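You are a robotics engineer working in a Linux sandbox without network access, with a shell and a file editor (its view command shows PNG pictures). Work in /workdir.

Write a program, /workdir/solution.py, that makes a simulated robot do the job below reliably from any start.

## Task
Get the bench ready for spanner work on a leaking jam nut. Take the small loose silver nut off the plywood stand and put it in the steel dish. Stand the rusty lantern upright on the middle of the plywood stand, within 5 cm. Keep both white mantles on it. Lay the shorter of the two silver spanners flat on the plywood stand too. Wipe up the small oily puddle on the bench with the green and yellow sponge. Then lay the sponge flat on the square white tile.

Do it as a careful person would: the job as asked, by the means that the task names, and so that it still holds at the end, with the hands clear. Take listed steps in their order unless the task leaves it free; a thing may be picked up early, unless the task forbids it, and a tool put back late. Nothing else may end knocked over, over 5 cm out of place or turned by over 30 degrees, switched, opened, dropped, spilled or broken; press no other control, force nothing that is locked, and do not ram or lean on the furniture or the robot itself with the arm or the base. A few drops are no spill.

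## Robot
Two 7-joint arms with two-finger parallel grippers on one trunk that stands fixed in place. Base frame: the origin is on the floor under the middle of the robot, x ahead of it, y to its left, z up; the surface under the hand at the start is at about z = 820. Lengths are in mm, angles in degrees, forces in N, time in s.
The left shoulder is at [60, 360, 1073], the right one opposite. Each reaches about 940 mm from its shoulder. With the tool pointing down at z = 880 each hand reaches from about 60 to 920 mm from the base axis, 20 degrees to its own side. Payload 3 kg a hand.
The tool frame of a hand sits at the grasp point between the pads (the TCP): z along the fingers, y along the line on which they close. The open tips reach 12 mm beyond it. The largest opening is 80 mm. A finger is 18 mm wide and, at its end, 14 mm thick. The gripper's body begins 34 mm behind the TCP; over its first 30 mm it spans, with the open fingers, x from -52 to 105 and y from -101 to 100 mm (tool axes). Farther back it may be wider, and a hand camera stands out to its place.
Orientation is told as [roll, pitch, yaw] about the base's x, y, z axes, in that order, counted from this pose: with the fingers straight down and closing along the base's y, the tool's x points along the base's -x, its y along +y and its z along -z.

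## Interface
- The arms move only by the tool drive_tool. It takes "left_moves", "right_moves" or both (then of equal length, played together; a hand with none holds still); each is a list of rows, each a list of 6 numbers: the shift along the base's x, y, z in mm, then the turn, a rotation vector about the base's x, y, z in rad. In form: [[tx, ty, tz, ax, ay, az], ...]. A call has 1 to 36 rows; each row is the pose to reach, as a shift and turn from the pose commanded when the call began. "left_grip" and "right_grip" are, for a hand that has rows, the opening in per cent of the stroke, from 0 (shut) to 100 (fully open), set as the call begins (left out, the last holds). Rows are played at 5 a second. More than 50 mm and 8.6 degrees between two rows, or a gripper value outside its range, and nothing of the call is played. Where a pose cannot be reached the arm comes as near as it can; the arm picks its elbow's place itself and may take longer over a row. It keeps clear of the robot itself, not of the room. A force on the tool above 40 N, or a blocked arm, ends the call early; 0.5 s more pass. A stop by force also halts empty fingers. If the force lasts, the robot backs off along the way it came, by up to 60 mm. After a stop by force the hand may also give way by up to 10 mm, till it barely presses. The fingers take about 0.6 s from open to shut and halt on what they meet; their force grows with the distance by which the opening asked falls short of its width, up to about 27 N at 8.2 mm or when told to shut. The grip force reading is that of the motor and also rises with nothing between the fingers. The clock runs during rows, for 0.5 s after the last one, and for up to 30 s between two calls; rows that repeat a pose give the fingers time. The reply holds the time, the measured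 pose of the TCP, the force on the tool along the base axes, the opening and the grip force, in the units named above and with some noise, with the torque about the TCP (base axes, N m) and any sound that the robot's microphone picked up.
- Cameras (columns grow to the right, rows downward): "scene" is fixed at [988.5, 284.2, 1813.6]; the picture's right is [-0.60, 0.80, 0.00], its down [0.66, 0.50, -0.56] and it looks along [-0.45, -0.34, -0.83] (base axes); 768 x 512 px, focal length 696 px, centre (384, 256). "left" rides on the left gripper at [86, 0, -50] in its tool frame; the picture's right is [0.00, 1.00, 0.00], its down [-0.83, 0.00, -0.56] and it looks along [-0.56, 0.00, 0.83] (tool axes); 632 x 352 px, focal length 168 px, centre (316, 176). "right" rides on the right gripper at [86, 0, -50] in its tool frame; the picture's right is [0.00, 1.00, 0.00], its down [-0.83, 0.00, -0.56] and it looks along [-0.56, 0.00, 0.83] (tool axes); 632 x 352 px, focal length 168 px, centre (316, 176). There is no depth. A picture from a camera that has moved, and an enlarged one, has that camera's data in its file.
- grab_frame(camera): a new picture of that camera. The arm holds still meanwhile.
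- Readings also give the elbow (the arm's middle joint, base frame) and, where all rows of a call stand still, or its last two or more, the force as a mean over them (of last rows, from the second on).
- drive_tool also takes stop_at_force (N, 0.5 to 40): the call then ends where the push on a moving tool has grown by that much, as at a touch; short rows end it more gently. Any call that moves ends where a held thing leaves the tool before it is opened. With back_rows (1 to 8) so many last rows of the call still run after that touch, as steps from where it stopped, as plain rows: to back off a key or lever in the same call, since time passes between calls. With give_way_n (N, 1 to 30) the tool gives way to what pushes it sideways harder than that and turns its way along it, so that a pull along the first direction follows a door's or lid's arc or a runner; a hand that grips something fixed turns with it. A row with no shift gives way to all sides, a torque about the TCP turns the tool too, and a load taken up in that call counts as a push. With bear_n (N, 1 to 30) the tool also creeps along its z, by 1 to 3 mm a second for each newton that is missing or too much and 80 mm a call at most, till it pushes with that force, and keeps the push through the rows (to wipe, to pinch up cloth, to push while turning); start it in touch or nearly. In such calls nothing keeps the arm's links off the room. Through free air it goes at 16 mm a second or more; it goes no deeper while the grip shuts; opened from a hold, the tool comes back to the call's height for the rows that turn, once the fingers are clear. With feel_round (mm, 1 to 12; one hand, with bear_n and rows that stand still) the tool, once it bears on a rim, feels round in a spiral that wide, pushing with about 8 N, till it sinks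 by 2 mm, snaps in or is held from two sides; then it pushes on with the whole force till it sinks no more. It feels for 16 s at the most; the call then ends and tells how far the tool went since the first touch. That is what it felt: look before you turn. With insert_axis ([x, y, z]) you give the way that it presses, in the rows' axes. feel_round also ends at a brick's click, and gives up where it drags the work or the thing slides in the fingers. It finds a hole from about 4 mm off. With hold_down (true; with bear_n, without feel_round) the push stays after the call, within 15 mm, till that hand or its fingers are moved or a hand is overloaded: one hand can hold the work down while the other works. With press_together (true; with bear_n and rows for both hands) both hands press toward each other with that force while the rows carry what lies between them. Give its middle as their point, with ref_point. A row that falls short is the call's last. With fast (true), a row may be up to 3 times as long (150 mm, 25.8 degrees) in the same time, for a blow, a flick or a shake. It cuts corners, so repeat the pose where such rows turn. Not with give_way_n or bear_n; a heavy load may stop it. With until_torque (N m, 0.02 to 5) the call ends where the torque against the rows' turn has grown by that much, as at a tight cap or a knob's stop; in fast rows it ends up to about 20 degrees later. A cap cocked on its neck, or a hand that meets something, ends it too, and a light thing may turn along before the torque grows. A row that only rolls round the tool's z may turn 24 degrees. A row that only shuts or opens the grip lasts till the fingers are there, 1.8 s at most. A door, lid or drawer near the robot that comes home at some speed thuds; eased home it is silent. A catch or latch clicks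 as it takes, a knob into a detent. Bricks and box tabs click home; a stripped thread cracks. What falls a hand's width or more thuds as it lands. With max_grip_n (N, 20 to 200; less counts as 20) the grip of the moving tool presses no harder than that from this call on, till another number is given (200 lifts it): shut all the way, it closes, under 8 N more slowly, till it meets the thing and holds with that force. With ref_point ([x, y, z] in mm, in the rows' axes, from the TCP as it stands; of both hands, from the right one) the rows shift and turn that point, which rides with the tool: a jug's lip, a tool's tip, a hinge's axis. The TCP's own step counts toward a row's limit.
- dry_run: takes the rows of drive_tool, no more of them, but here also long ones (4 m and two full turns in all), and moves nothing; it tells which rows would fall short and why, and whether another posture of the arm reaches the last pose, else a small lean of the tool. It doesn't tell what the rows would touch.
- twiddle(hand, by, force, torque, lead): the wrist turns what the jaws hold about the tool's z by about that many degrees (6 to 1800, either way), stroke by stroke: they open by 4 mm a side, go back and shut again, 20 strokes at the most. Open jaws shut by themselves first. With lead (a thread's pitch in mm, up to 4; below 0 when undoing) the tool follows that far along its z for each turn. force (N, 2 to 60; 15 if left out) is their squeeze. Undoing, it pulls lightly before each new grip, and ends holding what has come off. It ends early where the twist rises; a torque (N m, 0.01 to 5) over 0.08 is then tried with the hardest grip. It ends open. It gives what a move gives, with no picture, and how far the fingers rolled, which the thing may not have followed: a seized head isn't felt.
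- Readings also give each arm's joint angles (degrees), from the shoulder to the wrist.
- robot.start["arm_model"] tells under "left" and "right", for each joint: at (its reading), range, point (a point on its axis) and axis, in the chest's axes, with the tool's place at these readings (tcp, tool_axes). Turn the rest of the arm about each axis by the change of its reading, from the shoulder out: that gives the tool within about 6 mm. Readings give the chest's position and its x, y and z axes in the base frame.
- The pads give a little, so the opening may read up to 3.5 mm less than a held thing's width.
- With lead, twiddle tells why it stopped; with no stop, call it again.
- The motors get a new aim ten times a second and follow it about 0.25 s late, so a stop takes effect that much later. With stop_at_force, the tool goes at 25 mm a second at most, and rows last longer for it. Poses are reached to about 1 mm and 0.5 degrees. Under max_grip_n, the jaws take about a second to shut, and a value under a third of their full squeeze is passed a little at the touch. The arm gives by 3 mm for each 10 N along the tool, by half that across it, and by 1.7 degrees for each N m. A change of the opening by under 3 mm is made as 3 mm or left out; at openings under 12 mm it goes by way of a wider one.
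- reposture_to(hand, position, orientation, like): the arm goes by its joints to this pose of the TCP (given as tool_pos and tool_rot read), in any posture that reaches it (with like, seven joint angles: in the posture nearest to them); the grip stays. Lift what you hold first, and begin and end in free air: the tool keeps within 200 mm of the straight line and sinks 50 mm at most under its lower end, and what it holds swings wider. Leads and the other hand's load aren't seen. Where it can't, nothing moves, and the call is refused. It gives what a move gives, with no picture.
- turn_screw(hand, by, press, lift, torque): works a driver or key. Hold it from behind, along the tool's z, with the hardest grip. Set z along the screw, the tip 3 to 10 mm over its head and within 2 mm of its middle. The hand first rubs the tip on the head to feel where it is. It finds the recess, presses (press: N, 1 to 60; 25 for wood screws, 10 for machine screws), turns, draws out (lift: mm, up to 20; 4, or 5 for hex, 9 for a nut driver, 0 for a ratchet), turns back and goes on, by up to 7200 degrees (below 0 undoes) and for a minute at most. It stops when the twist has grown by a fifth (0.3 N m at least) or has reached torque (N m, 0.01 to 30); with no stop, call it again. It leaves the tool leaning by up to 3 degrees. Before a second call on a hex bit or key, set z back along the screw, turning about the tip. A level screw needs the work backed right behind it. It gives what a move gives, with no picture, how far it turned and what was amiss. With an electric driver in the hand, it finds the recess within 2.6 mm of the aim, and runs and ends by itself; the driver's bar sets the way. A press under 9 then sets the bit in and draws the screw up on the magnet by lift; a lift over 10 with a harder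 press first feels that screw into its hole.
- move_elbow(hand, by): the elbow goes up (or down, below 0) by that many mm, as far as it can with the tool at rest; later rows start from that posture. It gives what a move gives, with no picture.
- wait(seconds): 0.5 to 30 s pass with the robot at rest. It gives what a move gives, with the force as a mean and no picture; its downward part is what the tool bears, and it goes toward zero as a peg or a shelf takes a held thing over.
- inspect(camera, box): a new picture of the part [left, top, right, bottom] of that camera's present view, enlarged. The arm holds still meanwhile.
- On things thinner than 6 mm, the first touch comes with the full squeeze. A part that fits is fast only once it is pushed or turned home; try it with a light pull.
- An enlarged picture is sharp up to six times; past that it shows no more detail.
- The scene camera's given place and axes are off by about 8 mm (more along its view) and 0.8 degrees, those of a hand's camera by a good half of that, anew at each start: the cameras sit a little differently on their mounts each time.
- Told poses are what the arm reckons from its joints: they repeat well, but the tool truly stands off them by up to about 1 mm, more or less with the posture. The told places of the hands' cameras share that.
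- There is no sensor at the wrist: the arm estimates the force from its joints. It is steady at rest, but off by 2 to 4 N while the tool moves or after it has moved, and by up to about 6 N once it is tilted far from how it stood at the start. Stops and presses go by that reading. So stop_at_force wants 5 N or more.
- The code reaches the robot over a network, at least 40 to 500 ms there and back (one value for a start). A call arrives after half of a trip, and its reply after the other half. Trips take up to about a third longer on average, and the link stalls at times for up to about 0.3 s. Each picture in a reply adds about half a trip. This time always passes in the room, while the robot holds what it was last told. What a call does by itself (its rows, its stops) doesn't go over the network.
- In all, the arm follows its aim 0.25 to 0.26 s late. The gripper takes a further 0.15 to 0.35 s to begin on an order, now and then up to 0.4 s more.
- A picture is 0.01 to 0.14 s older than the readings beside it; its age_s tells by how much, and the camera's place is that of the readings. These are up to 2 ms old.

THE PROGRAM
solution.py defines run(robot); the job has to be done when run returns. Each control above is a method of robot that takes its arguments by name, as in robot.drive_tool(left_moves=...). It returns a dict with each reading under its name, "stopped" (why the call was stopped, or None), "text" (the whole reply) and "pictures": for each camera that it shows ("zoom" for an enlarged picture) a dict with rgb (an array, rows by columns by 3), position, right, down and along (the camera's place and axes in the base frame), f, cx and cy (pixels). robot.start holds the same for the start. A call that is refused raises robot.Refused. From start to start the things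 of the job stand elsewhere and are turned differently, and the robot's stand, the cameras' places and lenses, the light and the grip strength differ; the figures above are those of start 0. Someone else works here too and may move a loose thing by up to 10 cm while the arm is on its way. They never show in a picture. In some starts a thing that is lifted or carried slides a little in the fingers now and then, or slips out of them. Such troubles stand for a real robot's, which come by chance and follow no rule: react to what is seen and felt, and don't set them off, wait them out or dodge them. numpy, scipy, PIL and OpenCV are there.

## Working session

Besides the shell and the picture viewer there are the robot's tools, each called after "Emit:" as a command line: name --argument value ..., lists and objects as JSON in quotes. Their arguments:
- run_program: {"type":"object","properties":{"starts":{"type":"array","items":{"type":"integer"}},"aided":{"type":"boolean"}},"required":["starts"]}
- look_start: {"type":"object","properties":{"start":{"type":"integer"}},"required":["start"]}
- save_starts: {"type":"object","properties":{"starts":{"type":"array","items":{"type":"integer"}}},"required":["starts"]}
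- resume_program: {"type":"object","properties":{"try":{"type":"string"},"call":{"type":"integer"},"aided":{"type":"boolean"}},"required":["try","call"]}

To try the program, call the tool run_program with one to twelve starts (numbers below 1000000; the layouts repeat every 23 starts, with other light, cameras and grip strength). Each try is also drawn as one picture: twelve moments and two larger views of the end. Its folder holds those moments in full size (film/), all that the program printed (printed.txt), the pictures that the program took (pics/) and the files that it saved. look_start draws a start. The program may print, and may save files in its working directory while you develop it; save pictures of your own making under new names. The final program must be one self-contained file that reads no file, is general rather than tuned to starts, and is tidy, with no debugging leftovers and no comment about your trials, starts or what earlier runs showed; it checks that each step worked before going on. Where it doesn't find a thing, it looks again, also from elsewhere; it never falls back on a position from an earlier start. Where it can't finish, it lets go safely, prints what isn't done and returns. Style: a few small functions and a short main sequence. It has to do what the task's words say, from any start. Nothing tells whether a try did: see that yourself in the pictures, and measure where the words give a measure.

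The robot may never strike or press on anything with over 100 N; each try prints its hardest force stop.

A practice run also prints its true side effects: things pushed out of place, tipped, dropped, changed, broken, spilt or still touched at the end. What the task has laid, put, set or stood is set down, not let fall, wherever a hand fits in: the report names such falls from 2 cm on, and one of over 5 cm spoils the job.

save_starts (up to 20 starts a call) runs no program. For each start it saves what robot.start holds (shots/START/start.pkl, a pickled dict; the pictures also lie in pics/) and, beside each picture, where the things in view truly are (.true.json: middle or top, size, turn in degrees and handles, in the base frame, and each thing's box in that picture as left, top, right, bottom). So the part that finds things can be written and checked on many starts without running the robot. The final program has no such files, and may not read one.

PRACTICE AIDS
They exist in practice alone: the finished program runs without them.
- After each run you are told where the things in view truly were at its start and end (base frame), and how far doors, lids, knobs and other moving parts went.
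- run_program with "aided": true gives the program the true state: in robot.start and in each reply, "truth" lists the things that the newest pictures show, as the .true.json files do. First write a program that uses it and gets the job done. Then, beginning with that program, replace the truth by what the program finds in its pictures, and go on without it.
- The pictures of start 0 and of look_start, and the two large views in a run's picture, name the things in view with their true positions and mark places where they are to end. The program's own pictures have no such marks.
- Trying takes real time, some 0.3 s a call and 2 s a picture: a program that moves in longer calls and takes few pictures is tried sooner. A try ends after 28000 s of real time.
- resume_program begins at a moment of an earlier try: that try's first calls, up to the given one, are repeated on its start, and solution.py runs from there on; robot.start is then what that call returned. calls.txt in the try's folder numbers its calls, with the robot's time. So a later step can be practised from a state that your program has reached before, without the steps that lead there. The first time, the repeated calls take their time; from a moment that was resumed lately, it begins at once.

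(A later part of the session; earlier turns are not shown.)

Emit:
run_program --starts '[312,313,314,315,316,317,318,319,320,321,322,323]'

```text
start 312: the program ran to its end; ended at 354 s after 150 calls; force stops 1, the hardest at 40 N; side effects: none; picture: runs/031_start312/film.png
truly, at the start (base frame, mm): hood nut middle [799.0, 141.0, 890.0], turned 172.0 degrees; steel parts dish middle [501.0, -278.0, 841.0], turned 131.0 degrees; pressure lantern middle [490.0, 250.0, 987.0], turned -90.0 degrees; plywood work stand top [750.0, 31.0, 885.0], turned -84.0 degrees; five-sixteenths spanner middle [351.0, -171.0, 822.0], turned 98.0 degrees; sponge middle [463.0, -71.0, 836.0]; glue drip tile middle [822.0, -254.0, 823.0], turned 99.0 degrees; right mantle holder middle [501.0, 229.0, 1047.0], turned to 0.0 degrees (shut 0.0, open 8.0); left mantle holder middle [501.0, 272.0, 1047.0], turned to 0.0 degrees (shut 0.0, open 8.0); lantern mantle middle [501.0, 231.0, 1023.0], turned -90.0 degrees; lantern mantle middle [501.0, 274.0, 1024.0], turned -90.0 degrees; looped generator tube middle [480.0, 246.0, 1004.0], turned -90.0 degrees; lantern bail middle [520.0, 208.0, 938.0], turned to -0.0 degrees (shut 0.0, open 160.0); fuel valve wheel middle [504.0, 174.0, 924.0], turned to 0.0 degrees (shut 0.0, open 180.0); filler cap middle [413.0, 247.0, 903.0], turned -90.0 degrees; brass hand pump middle [630.0, -280.0, 830.0], turned 90.0 degrees
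truly, at the end (base frame, mm): hood nut middle [503.0, -281.0, 839.0], turned 121.0 degrees; steel parts dish middle [501.0, -278.0, 841.0], turned 131.0 degrees; pressure lantern middle [749.0, 49.0, 1052.0], turned -89.0 degrees; plywood work stand top [750.0, 31.0, 885.0], turned -84.0 degrees; five-sixteenths spanner middle [708.0, -90.0, 887.0], turned -144.0 degrees; sponge middle [823.0, -255.0, 842.0]; glue drip tile middle [822.0, -254.0, 823.0], turned 99.0 degrees
truly, parts that move: right mantle holder turns from 0 (shut) to 8 (open) degrees: 0 at the start, 0 to 0 on the way, 0 at the end; left mantle holder turns from 0 (shut) to 8 (open) degrees: 0 at the start, 0 to 0 on the way, 0 at the end; lantern bail turns from 0 (shut) to 160 (open) degrees: -0 at the start, -0 to -0 on the way, -0 at the end; fuel valve wheel turns from 0 (shut) to 180 (open) degrees: 0 at the start, 0 to 0 on the way, 0 at the end; generator jam nut turns from 0 (shut) to 1440 (open) degrees: 0 at the start, 0 to 0 on the way, 0 at the end; cable tie tail turns from 0 (shut) to -80 (open) degrees: -0 at the start, -0 to -0 on the way, -0 at the end; glue gun trigger turns from 0 (shut) to 16 (open) degrees: -0 at the start, -0 to -0 on the way, -0 at the end; stove case handle turns from 0 (shut) to 90 (open) degrees: -0 at the start, -0 to -0 on the way, -0 at the end
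Setback: the lantern has slid in the fingers
Setback: the lantern has slid in the fingers
The job is done.

start 313: the program ran to its end; ended at 253 s after 113 calls; force stops 0; side effects: none; picture: runs/031_start313/film.png
truly, at the start (base frame, mm): hood nut middle [632.0, 86.0, 890.0], turned -72.0 degrees; steel parts dish middle [388.0, -319.0, 841.0], turned 74.0 degrees; pressure lantern middle [490.0, 300.0, 987.0], turned -90.0 degrees; plywood work stand top [750.0, 81.0, 885.0], turned -84.0 degrees; five-sixteenths spanner middle [428.0, -9.0, 822.0], turned 111.0 degrees; sponge middle [364.0, 136.0, 836.0]; glue drip tile middle [860.0, -218.0, 823.0], turned -177.0 degrees; left mantle holder middle [501.0, 322.0, 1047.0], turned to 0.0 degrees (shut 0.0, open 8.0); right mantle holder middle [501.0, 279.0, 1047.0], turned to 0.0 degrees (shut 0.0, open 8.0); lantern mantle middle [501.0, 324.0, 1024.0], turned -90.0 degrees; lantern mantle middle [501.0, 281.0, 1023.0], turned -90.0 degrees; looped generator tube middle [480.0, 296.0, 1004.0], turned -90.0 degrees; generator jam nut middle [492.0, 293.0, 958.0], turned to 0.0 degrees (shut 0.0, open 1440.0); lantern bail middle [520.0, 258.0, 938.0], turned to -0.0 degrees (shut 0.0, open 160.0); fuel valve wheel middle [504.0, 224.0, 924.0], turned to 0.0 degrees (shut 0.0, open 180.0); filler cap middle [413.0, 297.0, 903.0], turned -90.0 degrees
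truly, at the end (base frame, mm): hood nut middle [390.0, -318.0, 839.0], turned -93.0 degrees; steel parts dish middle [388.0, -319.0, 841.0], turned 74.0 degrees; pressure lantern middle [746.0, 103.0, 1052.0], turned -90.0 degrees; plywood work stand top [750.0, 81.0, 885.0], turned -84.0 degrees; five-sixteenths spanner middle [703.0, -35.0, 887.0], turned 40.0 degrees; sponge middle [859.0, -218.0, 842.0]; glue drip tile middle [860.0, -218.0, 823.0], turned -177.0 degrees
truly, parts that move: left mantle holder turns from 0 (shut) to 8 (open) degrees: 0 at the start, 0 to 0 on the way, 0 at the end; right mantle holder turns from 0 (shut) to 8 (open) degrees: 0 at the start, 0 to 0 on the way, -0 at the end; generator jam nut turns from 0 (shut) to 1440 (open) degrees: 0 at the start, 0 to 0 on the way, 0 at the end; lantern bail turns from 0 (shut) to 160 (open) degrees: -0 at the start, -0 to -0 on the way, -0 at the end; fuel valve wheel turns from 0 (shut) to 180 (open) degrees: 0 at the start, 0 to 0 on the way, 0 at the end; pump plunger slides from 0 (shut) to 90 (open) mm: 0 at the start, 0 to 0 on the way, 0 at the end; lighter trigger slides from 0 (shut) to 9 (open) mm: -0 at the start, -0 to -0 on the way, -0 at the end; glue gun trigger turns from 0 (shut) to 16 (open) degrees: -0 at the start, -0 to -0 on the way, -0 at the end
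Setback: the fingers missed the nut
The job is done.

start 314: the program ran to its end; ended at 259 s after 110 calls; force stops 0; side effects: none; picture: runs/031_start314/film.png
truly, at the start (base frame, mm): hood nut middle [750.0, -50.0, 890.0], turned 24.0 degrees; steel parts dish middle [465.0, -274.0, 841.0], turned 136.0 degrees; pressure lantern middle [490.0, 250.0, 987.0], turned -90.0 degrees; plywood work stand top [750.0, 31.0, 885.0], turned -84.0 degrees; five-sixteenths spanner middle [478.0, -47.0, 822.0], turned 39.0 degrees; sponge middle [397.0, 74.0, 836.0]; glue drip tile middle [779.0, -258.0, 823.0], turned 84.0 degrees; lantern mantle middle [501.0, 274.0, 1024.0], turned -90.0 degrees; lantern mantle middle [501.0, 231.0, 1023.0], turned -90.0 degrees; looped generator tube middle [480.0, 246.0, 1004.0], turned -90.0 degrees; generator jam nut middle [492.0, 243.0, 958.0], turned to 0.0 degrees (shut 0.0, open 1440.0); lantern bail middle [520.0, 208.0, 938.0], turned to -0.0 degrees (shut 0.0, open 160.0); fuel valve wheel middle [504.0, 174.0, 924.0], turned to 0.0 degrees (shut 0.0, open 180.0); filler cap middle [413.0, 247.0, 903.0], turned -90.0 degrees; brass hand pump middle [630.0, -280.0, 830.0], turned 90.0 degrees; hard foam pad middle [780.0, 272.0, 840.0], turned -90.0 degrees
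truly, at the end (base frame, mm): hood nut middle [468.0, -275.0, 839.0], turned 1.0 degrees; steel parts dish middle [465.0, -274.0, 841.0], turned 136.0 degrees; pressure lantern middle [751.0, 53.0, 1052.0], turned -90.0 degrees; plywood work stand top [750.0, 31.0, 885.0], turned -84.0 degrees; five-sixteenths spanner middle [712.0, -88.0, 887.0], turned 36.0 degrees; sponge middle [776.0, -257.0, 842.0]; glue drip tile middle [779.0, -258.0, 823.0], turned 84.0 degrees
truly, parts that move: generator jam nut turns from 0 (shut) to 1440 (open) degrees: 0 at the start, 0 to 0 on the way, 0 at the end; lantern bail turns from 0 (shut) to 160 (open) degrees: -0 at the start, -0 to -0 on the way, -0 at the end; fuel valve wheel turns from 0 (shut) to 180 (open) degrees: 0 at the start, 0 to 0 on the way, 0 at the end; pump plunger slides from 0 (shut) to 90 (open) mm: 0 at the start, 0 to 0 on the way, 0 at the end; right mantle holder turns from 0 (shut) to 8 (open) degrees: 0 at the start, 0 to 0 on the way, 0 at the end; cable tie tail turns from 0 (shut) to -80 (open) degrees: -0 at the start, -0 to -0 on the way, -0 at the end; glue gun trigger turns from 0 (shut) to 16 (open) degrees: -0 at the start, -0 to -0 on the way, -0 at the end; stove case handle turns from 0 (shut) to 90 (open) degrees: -0 at the start, -0 to -0 on the way, -0 at the end
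Setback: stopped in row 6 (right hand): the held thing left the tool; the commanded pose is now the measured one
The job is done.

start 315: the program ran to its end; ended at 277 s after 131 calls; force stops 0; side effects: none; picture: runs/031_start315/film.png
truly, at the start (base frame, mm): hood nut middle [820.0, 165.0, 890.0], turned -46.0 degrees; steel parts dish middle [535.0, -362.0, 841.0], turned -2.0 degrees; pressure lantern middle [540.0, 300.0, 987.0], turned -90.0 degrees; plywood work stand top [800.0, 81.0, 885.0], turned -84.0 degrees; five-sixteenths spanner middle [444.0, -31.0, 822.0], turned 64.0 degrees; sponge middle [443.0, 130.0, 836.0]; glue drip tile middle [882.0, -267.0, 823.0], turned -110.0 degrees; right mantle holder middle [551.0, 279.0, 1047.0], turned to 0.0 degrees (shut 0.0, open 8.0); lantern mantle middle [551.0, 281.0, 1023.0], turned -90.0 degrees; lantern mantle middle [551.0, 324.0, 1024.0], turned -90.0 degrees; looped generator tube middle [530.0, 296.0, 1004.0], turned -90.0 degrees; lantern bail middle [570.0, 258.0, 938.0], turned to -0.0 degrees (shut 0.0, open 160.0); fuel valve wheel middle [554.0, 224.0, 924.0], turned to 0.0 degrees (shut 0.0, open 180.0); filler cap middle [463.0, 297.0, 903.0], turned -90.0 degrees
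truly, at the end (base frame, mm): hood nut middle [534.0, -363.0, 839.0], turned -72.0 degrees; steel parts dish middle [535.0, -362.0, 841.0], turned -2.0 degrees; pressure lantern middle [797.0, 100.0, 1052.0], turned -90.0 degrees; plywood work stand top [800.0, 81.0, 885.0], turned -84.0 degrees; five-sixteenths spanner middle [760.0, -40.0, 887.0], turned 36.0 degrees; sponge middle [885.0, -268.0, 842.0]; glue drip tile middle [882.0, -267.0, 823.0], turned -110.0 degrees
truly, parts that move: right mantle holder turns from 0 (shut) to 8 (open) degrees: 0 at the start, 0 to 0 on the way, 0 at the end; lantern bail turns from 0 (shut) to 160 (open) degrees: -0 at the start, -0 to -0 on the way, -0 at the end; fuel valve wheel turns from 0 (shut) to 180 (open) degrees: 0 at the start, 0 to 0 on the way, 0 at the end; generator jam nut turns from 0 (shut) to 1440 (open) degrees: 0 at the start, 0 to 0 on the way, -0 at the end; cable tie tail turns from 0 (shut) to -80 (open) degrees: -0 at the start, -0 to -0 on the way, -0 at the end; glue gun trigger turns from 0 (shut) to 16 (open) degrees: -0 at the start, -0 to -0 on the way, -0 at the end; stove case handle turns from 0 (shut) to 90 (open) degrees: -0 at the start, -0 to -0 on the way, -0 at the end; pump plunger slides from 0 (shut) to 90 (open) mm: 0 at the start, 0 to 0 on the way, 0 at the end
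Setback: stopped in row 10 (right hand): the held thing left the tool; the commanded pose is now the measured one
The job is done.

start 316: the program ran to its end; ended at 219 s after 100 calls; force stops 1, the hardest at 40 N; side effects: none; picture: runs/031_start316/film.png
truly, at the start (base frame, mm): hood nut middle [814.0, 42.0, 890.0], turned 27.0 degrees; steel parts dish middle [454.0, -491.0, 841.0], turned 7.0 degrees; pressure lantern middle [440.0, 200.0, 987.0], turned -90.0 degrees; plywood work stand top [700.0, -19.0, 885.0], turned -84.0 degrees; five-sixteenths spanner middle [371.0, -167.0, 822.0], turned 3.0 degrees; sponge middle [323.0, -43.0, 836.0]; glue drip tile middle [718.0, -389.0, 823.0], turned 98.0 degrees; lantern mantle middle [451.0, 181.0, 1023.0], turned -90.0 degrees; lantern mantle middle [451.0, 224.0, 1024.0], turned -90.0 degrees; looped generator tube middle [430.0, 196.0, 1004.0], turned -90.0 degrees; lantern bail middle [470.0, 158.0, 938.0], turned to -0.0 degrees (shut 0.0, open 160.0); fuel valve wheel middle [454.0, 124.0, 924.0], turned to 0.0 degrees (shut 0.0, open 180.0); hard foam pad middle [730.0, 222.0, 840.0], turned -90.0 degrees; stove knob middle [800.0, 179.0, 878.0], turned -69.0 degrees; plywood work stand middle [700.0, -19.0, 852.0], turned -84.0 degrees; cable tie tail middle [895.0, 15.0, 989.0], turned to -0.0 degrees (shut 0.0, open -80.0)
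truly, at the end (base frame, mm): hood nut middle [451.0, -492.0, 839.0], turned 0.0 degrees; steel parts dish middle [454.0, -491.0, 841.0], turned 7.0 degrees; pressure lantern middle [698.0, 2.0, 1052.0], turned -90.0 degrees; plywood work stand top [700.0, -19.0, 885.0], turned -84.0 degrees; five-sixteenths spanner middle [658.0, -139.0, 887.0], turned 36.0 degrees; sponge middle [713.0, -391.0, 842.0]; glue drip tile middle [718.0, -389.0, 823.0], turned 98.0 degrees
truly, parts that move: lantern bail turns from 0 (shut) to 160 (open) degrees: -0 at the start, -0 to -0 on the way, -0 at the end; fuel valve wheel turns from 0 (shut) to 180 (open) degrees: 0 at the start, 0 to 0 on the way, 0 at the end; cable tie tail turns from 0 (shut) to -80 (open) degrees: -0 at the start, -0 to -0 on the way, -0 at the end; glue gun trigger turns from 0 (shut) to 16 (open) degrees: -0 at the start, -0 to -0 on the way, -0 at the end; stove case handle turns from 0 (shut) to 90 (open) degrees: -0 at the start, -0 to -0 on the way, -0 at the end; pump plunger slides from 0 (shut) to 90 (open) mm: 0 at the start, 0 to 0 on the way, 0 at the end; lighter trigger slides from 0 (shut) to 9 (open) mm: -0 at the start, -0 to -0 on the way, -0 at the end; left mantle holder turns from 0 (shut) to 8 (open) degrees: 0 at the start, 0 to 0 on the way, 0 at the end
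The job is done.

start 317: the program ran to its end; ended at 237 s after 93 calls; force stops 0; side effects: none; picture: runs/031_start317/film.png
truly, at the start (base frame, mm): hood nut middle [657.0, 55.0, 890.0], turned 78.0 degrees; steel parts dish middle [344.0, -324.0, 841.0], turned -5.0 degrees; pressure lantern middle [440.0, 250.0, 987.0], turned -90.0 degrees; plywood work stand top [700.0, 31.0, 885.0], turned -84.0 degrees; five-sixteenths spanner middle [447.0, -231.0, 822.0], turned 90.0 degrees; sponge middle [328.0, 59.0, 836.0]; glue drip tile middle [739.0, -386.0, 823.0], turned 136.0 degrees; left mantle holder middle [451.0, 272.0, 1047.0], turned to 0.0 degrees (shut 0.0, open 8.0); lantern mantle middle [451.0, 231.0, 1023.0], turned -90.0 degrees; lantern mantle middle [451.0, 274.0, 1024.0], turned -90.0 degrees; looped generator tube middle [430.0, 246.0, 1004.0], turned -90.0 degrees; generator jam nut middle [442.0, 244.0, 958.0], turned to 0.0 degrees (shut 0.0, open 1440.0); lantern bail middle [470.0, 208.0, 938.0], turned to -0.0 degrees (shut 0.0, open 160.0); fuel valve wheel middle [454.0, 174.0, 924.0], turned to 0.0 degrees (shut 0.0, open 180.0); filler cap middle [363.0, 247.0, 903.0], turned -90.0 degrees; brass hand pump middle [580.0, -280.0, 830.0], turned 90.0 degrees
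truly, at the end (base frame, mm): hood nut middle [344.0, -325.0, 839.0], turned 57.0 degrees; steel parts dish middle [344.0, -324.0, 841.0], turned -5.0 degrees; pressure lantern middle [694.0, 51.0, 1052.0], turned -89.0 degrees; plywood work stand top [700.0, 31.0, 885.0], turned -84.0 degrees; five-sixteenths spanner middle [657.0, -90.0, 887.0], turned -144.0 degrees; sponge middle [739.0, -386.0, 842.0]; glue drip tile middle [739.0, -386.0, 823.0], turned 136.0 degrees
truly, parts that move: left mantle holder turns from 0 (shut) to 8 (open) degrees: 0 at the start, 0 to 0 on the way, 0 at the end; generator jam nut turns from 0 (shut) to 1440 (open) degrees: 0 at the start, 0 to 0 on the way, 0 at the end; lantern bail turns from 0 (shut) to 160 (open) degrees: -0 at the start, -0 to -0 on the way, -0 at the end; fuel valve wheel turns from 0 (shut) to 180 (open) degrees: 0 at the start, 0 to 0 on the way, 0 at the end; right mantle holder turns from 0 (shut) to 8 (open) degrees: 0 at the start, 0 to 0 on the way, 0 at the end; cable tie tail turns from 0 (shut) to -80 (open) degrees: -0 at the start, -0 to -0 on the way, -0 at the end; glue gun trigger turns from 0 (shut) to 16 (open) degrees: -0 at the start, -0 to -0 on the way, -0 at the end; pump plunger slides from 0 (shut) to 90 (open) mm: 0 at the start, 0 to 0 on the way, 0 at the end
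The job is done.

start 318: the program ran to its end; ended at 337 s after 171 calls; force stops 0; side effects: none; picture: runs/031_start318/film.png
truly, at the start (base frame, mm): hood nut middle [770.0, 218.0, 890.0], turned -90.0 degrees; steel parts dish middle [401.0, -295.0, 841.0], turned -74.0 degrees; pressure lantern middle [490.0, 300.0, 987.0], turned -90.0 degrees; plywood work stand top [750.0, 81.0, 885.0], turned -84.0 degrees; five-sixteenths spanner middle [379.0, -40.0, 822.0], turned -10.0 degrees; sponge middle [535.0, -6.0, 836.0]; glue drip tile middle [818.0, -209.0, 823.0], turned 45.0 degrees; right mantle holder middle [501.0, 279.0, 1047.0], turned to 0.0 degrees (shut 0.0, open 8.0); lantern mantle middle [501.0, 281.0, 1023.0], turned -90.0 degrees; lantern mantle middle [501.0, 324.0, 1024.0], turned -90.0 degrees; looped generator tube middle [480.0, 296.0, 1004.0], turned -90.0 degrees; generator jam nut middle [492.0, 293.0, 958.0], turned to 0.0 degrees (shut 0.0, open 1440.0); lantern bail middle [520.0, 258.0, 938.0], turned to -0.0 degrees (shut 0.0, open 160.0); fuel valve wheel middle [504.0, 224.0, 924.0], turned to 0.0 degrees (shut 0.0, open 180.0); filler cap middle [413.0, 297.0, 903.0], turned -90.0 degrees; hard foam pad middle [780.0, 322.0, 840.0], turned -90.0 degrees
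truly, at the end (base frame, mm): hood nut middle [404.0, -294.0, 839.0], turned -179.0 degrees; steel parts dish middle [401.0, -295.0, 841.0], turned -74.0 degrees; pressure lantern middle [750.0, 108.0, 1052.0], turned -89.0 degrees; plywood work stand top [750.0, 81.0, 885.0], turned -84.0 degrees; five-sixteenths spanner middle [718.0, -38.0, 887.0], turned 32.0 degrees; sponge middle [818.0, -207.0, 842.0]; glue drip tile middle [818.0, -209.0, 823.0], turned 45.0 degrees
truly, parts that move: right mantle holder turns from 0 (shut) to 8 (open) degrees: 0 at the start, 0 to 0 on the way, 0 at the end; generator jam nut turns from 0 (shut) to 1440 (open) degrees: 0 at the start, 0 to 0 on the way, 0 at the end; lantern bail turns from 0 (shut) to 160 (open) degrees: -0 at the start, -0 to -0 on the way, -0 at the end; fuel valve wheel turns from 0 (shut) to 180 (open) degrees: 0 at the start, 0 to 0 on the way, 0 at the end; cable tie tail turns from 0 (shut) to -80 (open) degrees: -0 at the start, -0 to -0 on the way, -0 at the end; glue gun trigger turns from 0 (shut) to 16 (open) degrees: -0 at the start, -0 to -0 on the way, -0 at the end; pump plunger slides from 0 (shut) to 90 (open) mm: 0 at the start, 0 to 0 on the way, 0 at the end; lighter trigger slides from 0 (shut) to 9 (open) mm: -0 at the start, -0 to -0 on the way, -0 at the end
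Setback: the fingers missed the nut
Setback: stopped in row 20 (right hand): the held thing left the tool; the commanded pose is now the measured one
Setback: stopped in row 6 (right hand): the held thing left the tool; the commanded pose is now the measured one
The job is done.

start 319: the program ran to its end; ended at 106 s after 67 calls; force stops 0; side effects: sponge was laid on the spill, not wiped over it; picture: runs/031_start319/film.png
truly, at the start (base frame, mm): hood nut middle [765.0, 133.0, 890.0], turned 91.0 degrees; steel parts dish middle [447.0, -267.0, 841.0], turned 168.0 degrees; pressure lantern middle [490.0, 250.0, 987.0], turned -90.0 degrees; plywood work stand top [750.0, 31.0, 885.0], turned -84.0 degrees; five-sixteenths spanner middle [467.0, -129.0, 822.0], turned 4.0 degrees; sponge middle [422.0, -40.0, 836.0]; glue drip tile middle [850.0, -238.0, 823.0], turned 104.0 degrees; right mantle holder middle [501.0, 229.0, 1047.0], turned to 0.0 degrees (shut 0.0, open 8.0); lantern mantle middle [501.0, 231.0, 1023.0], turned -90.0 degrees; left mantle holder middle [501.0, 272.0, 1047.0], turned to 0.0 degrees (shut 0.0, open 8.0); looped generator tube middle [480.0, 246.0, 1004.0], turned -90.0 degrees; lantern mantle middle [501.0, 274.0, 1024.0], turned -90.0 degrees; generator jam nut middle [492.0, 244.0, 958.0], turned to 0.0 degrees (shut 0.0, open 1440.0); lantern bail middle [520.0, 208.0, 938.0], turned to -0.0 degrees (shut 0.0, open 160.0); fuel valve wheel middle [504.0, 174.0, 924.0], turned to 0.0 degrees (shut 0.0, open 180.0); filler cap middle [413.0, 247.0, 903.0], turned -90.0 degrees
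truly, at the end (base frame, mm): hood nut middle [765.0, 133.0, 890.0], turned 91.0 degrees; steel parts dish middle [447.0, -267.0, 841.0], turned 168.0 degrees; pressure lantern middle [490.0, 250.0, 987.0], turned -90.0 degrees; plywood work stand top [750.0, 31.0, 885.0], turned -84.0 degrees; five-sixteenths spanner middle [467.0, -129.0, 822.0], turned 4.0 degrees; sponge middle [422.0, -40.0, 836.0]; glue drip tile middle [850.0, -238.0, 823.0], turned 104.0 degrees; left mantle holder middle [501.0, 272.0, 1047.0], turned to 0.0 degrees (shut 0.0, open 8.0); lantern mantle middle [501.0, 274.0, 1024.0], turned -90.0 degrees; right mantle holder middle [501.0, 229.0, 1047.0], turned to 0.0 degrees (shut 0.0, open 8.0); looped generator tube middle [480.0, 246.0, 1004.0], turned -90.0 degrees; lantern mantle middle [501.0, 231.0, 1023.0], turned -90.0 degrees; filler cap middle [413.0, 247.0, 903.0], turned -90.0 degrees
truly, parts that move: right mantle holder turns from 0 (shut) to 8 (open) degrees: 0 at the start, 0 to 0 on the way, 0 at the end; left mantle holder turns from 0 (shut) to 8 (open) degrees: 0 at the start, 0 to 0 on the way, 0 at the end; generator jam nut turns from 0 (shut) to 1440 (open) degrees: 0 at the start, 0 to 0 on the way, 0 at the end; lantern bail turns from 0 (shut) to 160 (open) degrees: -0 at the start, -0 to -0 on the way, -0 at the end; fuel valve wheel turns from 0 (shut) to 180 (open) degrees: 0 at the start, 0 to 0 on the way, 0 at the end; cable tie tail turns from 0 (shut) to -80 (open) degrees: -0 at the start, -0 to -0 on the way, -0 at the end; glue gun trigger turns from 0 (shut) to 16 (open) degrees: -0 at the start, -0 to -0 on the way, -0 at the end; pump plunger slides from 0 (shut) to 90 (open) mm: 0 at the start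, 0 to 0 on the way, 0 at the end
Setback: no pose in reach leaves the hand room
Setback: no pose in reach leaves the hand room
Setback: no pose in reach leaves the hand room
Setback: no pose in reach leaves the hand room
Setback: no pose in reach leaves the hand room
Setback: no pose in reach leaves the hand room
Setback: no pose in reach leaves the hand room
Setback: no pose in reach leaves the hand room
Not done: put the nut in the dish; stand the lantern on the plywood stand; lay the short spanner on the plywood stand; wipe up the puddle; lay the sponge on the tile

start 320: the program ran to its end; ended at 276 s after 135 calls; force stops 0; side effects: none; picture: runs/031_start320/film.png
truly, at the start (base frame, mm): hood nut middle [712.0, 110.0, 890.0], turned -111.0 degrees; steel parts dish middle [373.0, -398.0, 841.0], turned 103.0 degrees; pressure lantern middle [440.0, 250.0, 987.0], turned -90.0 degrees; plywood work stand top [700.0, 31.0, 885.0], turned -84.0 degrees; five-sixteenths spanner middle [301.0, -206.0, 822.0], turned -85.0 degrees; sponge middle [384.0, -86.0, 836.0]; glue drip tile middle [762.0, -243.0, 823.0], turned 144.0 degrees; lantern mantle middle [451.0, 231.0, 1023.0], turned -90.0 degrees; left mantle holder middle [451.0, 272.0, 1047.0], turned to 0.0 degrees (shut 0.0, open 8.0); lantern mantle middle [451.0, 274.0, 1024.0], turned -90.0 degrees; looped generator tube middle [430.0, 246.0, 1004.0], turned -90.0 degrees; lantern bail middle [470.0, 208.0, 938.0], turned to -0.0 degrees (shut 0.0, open 160.0); fuel valve wheel middle [454.0, 174.0, 924.0], turned to 0.0 degrees (shut 0.0, open 180.0); brass hand pump middle [580.0, -280.0, 830.0], turned 90.0 degrees; pump plunger middle [580.0, -350.0, 830.0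], slid to 0.0 (shut 0.0, open 90.0); long gas lighter middle [636.0, -383.0, 829.0], turned -90.0 degrees
truly, at the end (base frame, mm): hood nut middle [373.0, -399.0, 839.0], turned -48.0 degrees; steel parts dish middle [373.0, -398.0, 841.0], turned 103.0 degrees; pressure lantern middle [698.0, 54.0, 1052.0], turned -91.0 degrees; plywood work stand top [700.0, 31.0, 885.0], turned -84.0 degrees; five-sixteenths spanner middle [656.0, -88.0, 887.0], turned 40.0 degrees; sponge middle [763.0, -242.0, 842.0]; glue drip tile middle [762.0, -243.0, 823.0], turned 144.0 degrees
truly, parts that move: left mantle holder turns from 0 (shut) to 8 (open) degrees: 0 at the start, 0 to 0 on the way, 0 at the end; lantern bail turns from 0 (shut) to 160 (open) degrees: -0 at the start, -0 to -0 on the way, -0 at the end; fuel valve wheel turns from 0 (shut) to 180 (open) degrees: 0 at the start, 0 to 0 on the way, 0 at the end; pump plunger slides from 0 (shut) to 90 (open) mm: 0 at the start, 0 to 0 on the way, 0 at the end; lighter trigger slides from 0 (shut) to 9 (open) mm: -0 at the start, -0 to -0 on the way, -0 at the end; right mantle holder turns from 0 (shut) to 8 (open) degrees: 0 at the start, 0 to 0 on the way, 0 at the end; cable tie tail turns from 0 (shut) to -80 (open) degrees: -0 at the start, -0 to -0 on the way, -0 at the end; glue gun trigger turns from 0 (shut) to 16 (open) degrees: -0 at the start, -0 to -0 on the way, -0 at the end
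Setback: the fingers missed the nut
Setback: stopped in row 32 (right hand): the held thing left the tool; the commanded pose is now the measured one
Setback: stopped in row 9 (left hand): the held thing left the tool; the commanded pose is now the measured one
The job is done.

start 321: the program ran to its end; ended at 194 s after 140 calls; force stops 0; side effects: hood nut was dropped, not set down; sponge was laid on the spill, not wiped over it; hood nut was let fall 7 cm into its place; picture: runs/031_start321/film.png
truly, at the start (base frame, mm): hood nut middle [787.0, 53.0, 890.0], turned -164.0 degrees; steel parts dish middle [435.0, -440.0, 841.0], turned 109.0 degrees; pressure lantern middle [440.0, 200.0, 987.0], turned -90.0 degrees; plywood work stand top [700.0, -19.0, 885.0], turned -84.0 degrees; five-sixteenths spanner middle [448.0, -107.0, 822.0], turned -180.0 degrees; sponge middle [311.0, -24.0, 836.0]; glue drip tile middle [745.0, -307.0, 823.0], turned -99.0 degrees; right mantle holder middle [451.0, 179.0, 1047.0], turned to 0.0 degrees (shut 0.0, open 8.0); left mantle holder middle [451.0, 222.0, 1047.0], turned to 0.0 degrees (shut 0.0, open 8.0); lantern mantle middle [451.0, 181.0, 1023.0], turned -90.0 degrees; lantern mantle middle [451.0, 224.0, 1024.0], turned -90.0 degrees; looped generator tube middle [430.0, 196.0, 1004.0], turned -90.0 degrees; lantern bail middle [470.0, 158.0, 938.0], turned to -0.0 degrees (shut 0.0, open 160.0); fuel valve wheel middle [454.0, 124.0, 924.0], turned to 0.0 degrees (shut 0.0, open 180.0); filler cap middle [363.0, 197.0, 903.0], turned -90.0 degrees
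truly, at the end (base frame, mm): steel parts dish middle [435.0, -440.0, 841.0], turned 109.0 degrees; pressure lantern middle [440.0, 200.0, 987.0], turned -90.0 degrees; plywood work stand top [706.0, -7.0, 885.0], turned -86.0 degrees; five-sixteenths spanner middle [448.0, -107.0, 822.0], turned -180.0 degrees; sponge middle [311.0, -24.0, 836.0]; glue drip tile middle [745.0, -307.0, 823.0], turned -99.0 degrees; left mantle holder middle [451.0, 222.0, 1047.0], turned to 0.0 degrees (shut 0.0, open 8.0); lantern mantle middle [451.0, 224.0, 1024.0], turned -90.0 degrees; right mantle holder middle [451.0, 179.0, 1047.0], turned to 0.0 degrees (shut 0.0, open 8.0); looped generator tube middle [430.0, 196.0, 1004.0], turned -90.0 degrees; lantern mantle middle [451.0, 181.0, 1023.0], turned -90.0 degrees
truly, parts that move: right mantle holder turns from 0 (shut) to 8 (open) degrees: 0 at the start, 0 to 0 on the way, 0 at the end; left mantle holder turns from 0 (shut) to 8 (open) degrees: 0 at the start, 0 to 0 on the way, 0 at the end; lantern bail turns from 0 (shut) to 160 (open) degrees: -0 at the start, -0 to -0 on the way, -0 at the end; fuel valve wheel turns from 0 (shut) to 180 (open) degrees: 0 at the start, 0 to 0 on the way, 0 at the end; cable tie tail turns from 0 (shut) to -80 (open) degrees: -0 at the start, -0 to -0 on the way, -0 at the end; glue gun trigger turns from 0 (shut) to 16 (open) degrees: -0 at the start, -0 to -0 on the way, -0 at the end; stove case handle turns from 0 (shut) to 90 (open) degrees: -0 at the start, -0 to -0 on the way, -0 at the end; pump plunger slides from 0 (shut) to 90 (open) mm: 0 at the start, 0 to 0 on the way, 0 at the end
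Setback: the fingers missed the nut
Setback: stopped in row 25 (right hand): the held thing left the tool; the commanded pose is now the measured one
Setback: the fingers missed the nut
Setback: the fingers missed the nut
Setback: no pose in reach leaves the hand room
Setback: no pose in reach leaves the hand room
Setback: no pose in reach leaves the hand room
Setback: no pose in reach leaves the hand room
Not done: put the nut in the dish; stand the lantern on the plywood stand; lay the short spanner on the plywood stand; wipe up the puddle; lay the sponge on the tile

start 322: the program ran to its end; ended at 253 s after 96 calls; force stops 0; side effects: none; picture: runs/031_start322/film.png
truly, at the start (base frame, mm): hood nut middle [811.0, 37.0, 890.0], turned 96.0 degrees; steel parts dish middle [389.0, -226.0, 841.0], turned -173.0 degrees; pressure lantern middle [440.0, 300.0, 987.0], turned -90.0 degrees; plywood work stand top [700.0, 81.0, 885.0], turned -84.0 degrees; five-sixteenths spanner middle [359.0, -45.0, 822.0], turned -36.0 degrees; sponge middle [303.0, 89.0, 836.0]; glue drip tile middle [761.0, -286.0, 823.0], turned -174.0 degrees; right mantle holder middle [451.0, 279.0, 1047.0], turned to 0.0 degrees (shut 0.0, open 8.0); left mantle holder middle [451.0, 322.0, 1047.0], turned to 0.0 degrees (shut 0.0, open 8.0); lantern mantle middle [451.0, 281.0, 1023.0], turned -90.0 degrees; lantern mantle middle [451.0, 324.0, 1024.0], turned -90.0 degrees; looped generator tube middle [430.0, 296.0, 1004.0], turned -90.0 degrees; lantern bail middle [470.0, 258.0, 938.0], turned to -0.0 degrees (shut 0.0, open 160.0); fuel valve wheel middle [454.0, 224.0, 924.0], turned to 0.0 degrees (shut 0.0, open 180.0); filler cap middle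 [363.0, 297.0, 903.0], turned -90.0 degrees; brass hand pump middle [580.0, -230.0, 830.0], turned 90.0 degrees
truly, at the end (base frame, mm): hood nut middle [389.0, -229.0, 839.0], turned 72.0 degrees; steel parts dish middle [389.0, -226.0, 841.0], turned -173.0 degrees; pressure lantern middle [695.0, 103.0, 1052.0], turned -89.0 degrees; plywood work stand top [700.0, 81.0, 885.0], turned -84.0 degrees; five-sixteenths spanner middle [658.0, -37.0, 887.0], turned 36.0 degrees; sponge middle [761.0, -286.0, 842.0]; glue drip tile middle [761.0, -286.0, 823.0], turned -174.0 degrees
truly, parts that move: right mantle holder turns from 0 (shut) to 8 (open) degrees: 0 at the start, 0 to 0 on the way, 0 at the end; left mantle holder turns from 0 (shut) to 8 (open) degrees: 0 at the start, 0 to 0 on the way, 0 at the end; lantern bail turns from 0 (shut) to 160 (open) degrees: -0 at the start, -0 to -0 on the way, -0 at the end; fuel valve wheel turns from 0 (shut) to 180 (open) degrees: 0 at the start, 0 to 0 on the way, 0 at the end; cable tie tail turns from 0 (shut) to -80 (open) degrees: -0 at the start, -0 to -0 on the way, -0 at the end; stove case handle turns from 0 (shut) to 90 (open) degrees: -0 at the start, -0 to -0 on the way, -0 at the end; glue gun trigger turns from 0 (shut) to 16 (open) degrees: -0 at the start, -0 to -0 on the way, -0 at the end; pump plunger slides from 0 (shut) to 90 (open) mm: 0 at the start, 0 to 0 on the way, 0 at the end
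The job is done.

start 323: the program ran to its end; ended at 273 s after 113 calls; force stops 0; side effects: none; picture: runs/031_start323/film.png
truly, at the start (base frame, mm): hood nut middle [786.0, 157.0, 890.0], turned -30.0 degrees; steel parts dish middle [353.0, -271.0, 841.0], turned -109.0 degrees; pressure lantern middle [440.0, 300.0, 987.0], turned -90.0 degrees; plywood work stand top [700.0, 81.0, 885.0], turned -84.0 degrees; five-sixteenths spanner middle [361.0, 32.0, 822.0], turned -162.0 degrees; sponge middle [298.0, 142.0, 836.0]; glue drip tile middle [833.0, -281.0, 823.0], turned -92.0 degrees; lantern mantle middle [451.0, 281.0, 1023.0], turned -90.0 degrees; lantern mantle middle [451.0, 324.0, 1024.0], turned -90.0 degrees; looped generator tube middle [430.0, 296.0, 1004.0], turned -90.0 degrees; lantern bail middle [470.0, 258.0, 938.0], turned to -0.0 degrees (shut 0.0, open 160.0); fuel valve wheel middle [454.0, 224.0, 924.0], turned to 0.0 degrees (shut 0.0, open 180.0); long gas lighter middle [636.0, -333.0, 829.0], turned -90.0 degrees; brass hand pump middle [580.0, -230.0, 830.0], turned 90.0 degrees; lighter trigger middle [624.0, -309.0, 829.0], slid to -0.0 (shut 0.0, open 9.0); pump plunger middle [580.0, -300.0, 830.0], slid to 0.0 (shut 0.0, open 90.0)
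truly, at the end (base frame, mm): hood nut middle [352.0, -277.0, 839.0], turned -54.0 degrees; steel parts dish middle [353.0, -271.0, 841.0], turned -109.0 degrees; pressure lantern middle [694.0, 97.0, 1052.0], turned -89.0 degrees; plywood work stand top [700.0, 81.0, 885.0], turned -84.0 degrees; five-sixteenths spanner middle [654.0, -44.0, 887.0], turned -144.0 degrees; sponge middle [835.0, -282.0, 842.0]; glue drip tile middle [833.0, -281.0, 823.0], turned -92.0 degrees
truly, parts that move: lantern bail turns from 0 (shut) to 160 (open) degrees: -0 at the start, -0 to -0 on the way, -0 at the end; fuel valve wheel turns from 0 (shut) to 180 (open) degrees: 0 at the start, 0 to 0 on the way, 0 at the end; lighter trigger slides from 0 (shut) to 9 (open) mm: -0 at the start, -0 to -0 on the way, -0 at the end; pump plunger slides from 0 (shut) to 90 (open) mm: 0 at the start, 0 to 0 on the way, 0 at the end; right mantle holder turns from 0 (shut) to 8 (open) degrees: 0 at the start, 0 to 0 on the way, 0 at the end; cable tie tail turns from 0 (shut) to -80 (open) degrees: -0 at the start, -0 to -0 on the way, -0 at the end; glue gun trigger turns from 0 (shut) to 16 (open) degrees: -0 at the start, -0 to -0 on the way, -0 at the end; stove case handle turns from 0 (shut) to 90 (open) degrees: -0 at the start, -0 to -0 on the way, -0 at the end
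The job is done.
```

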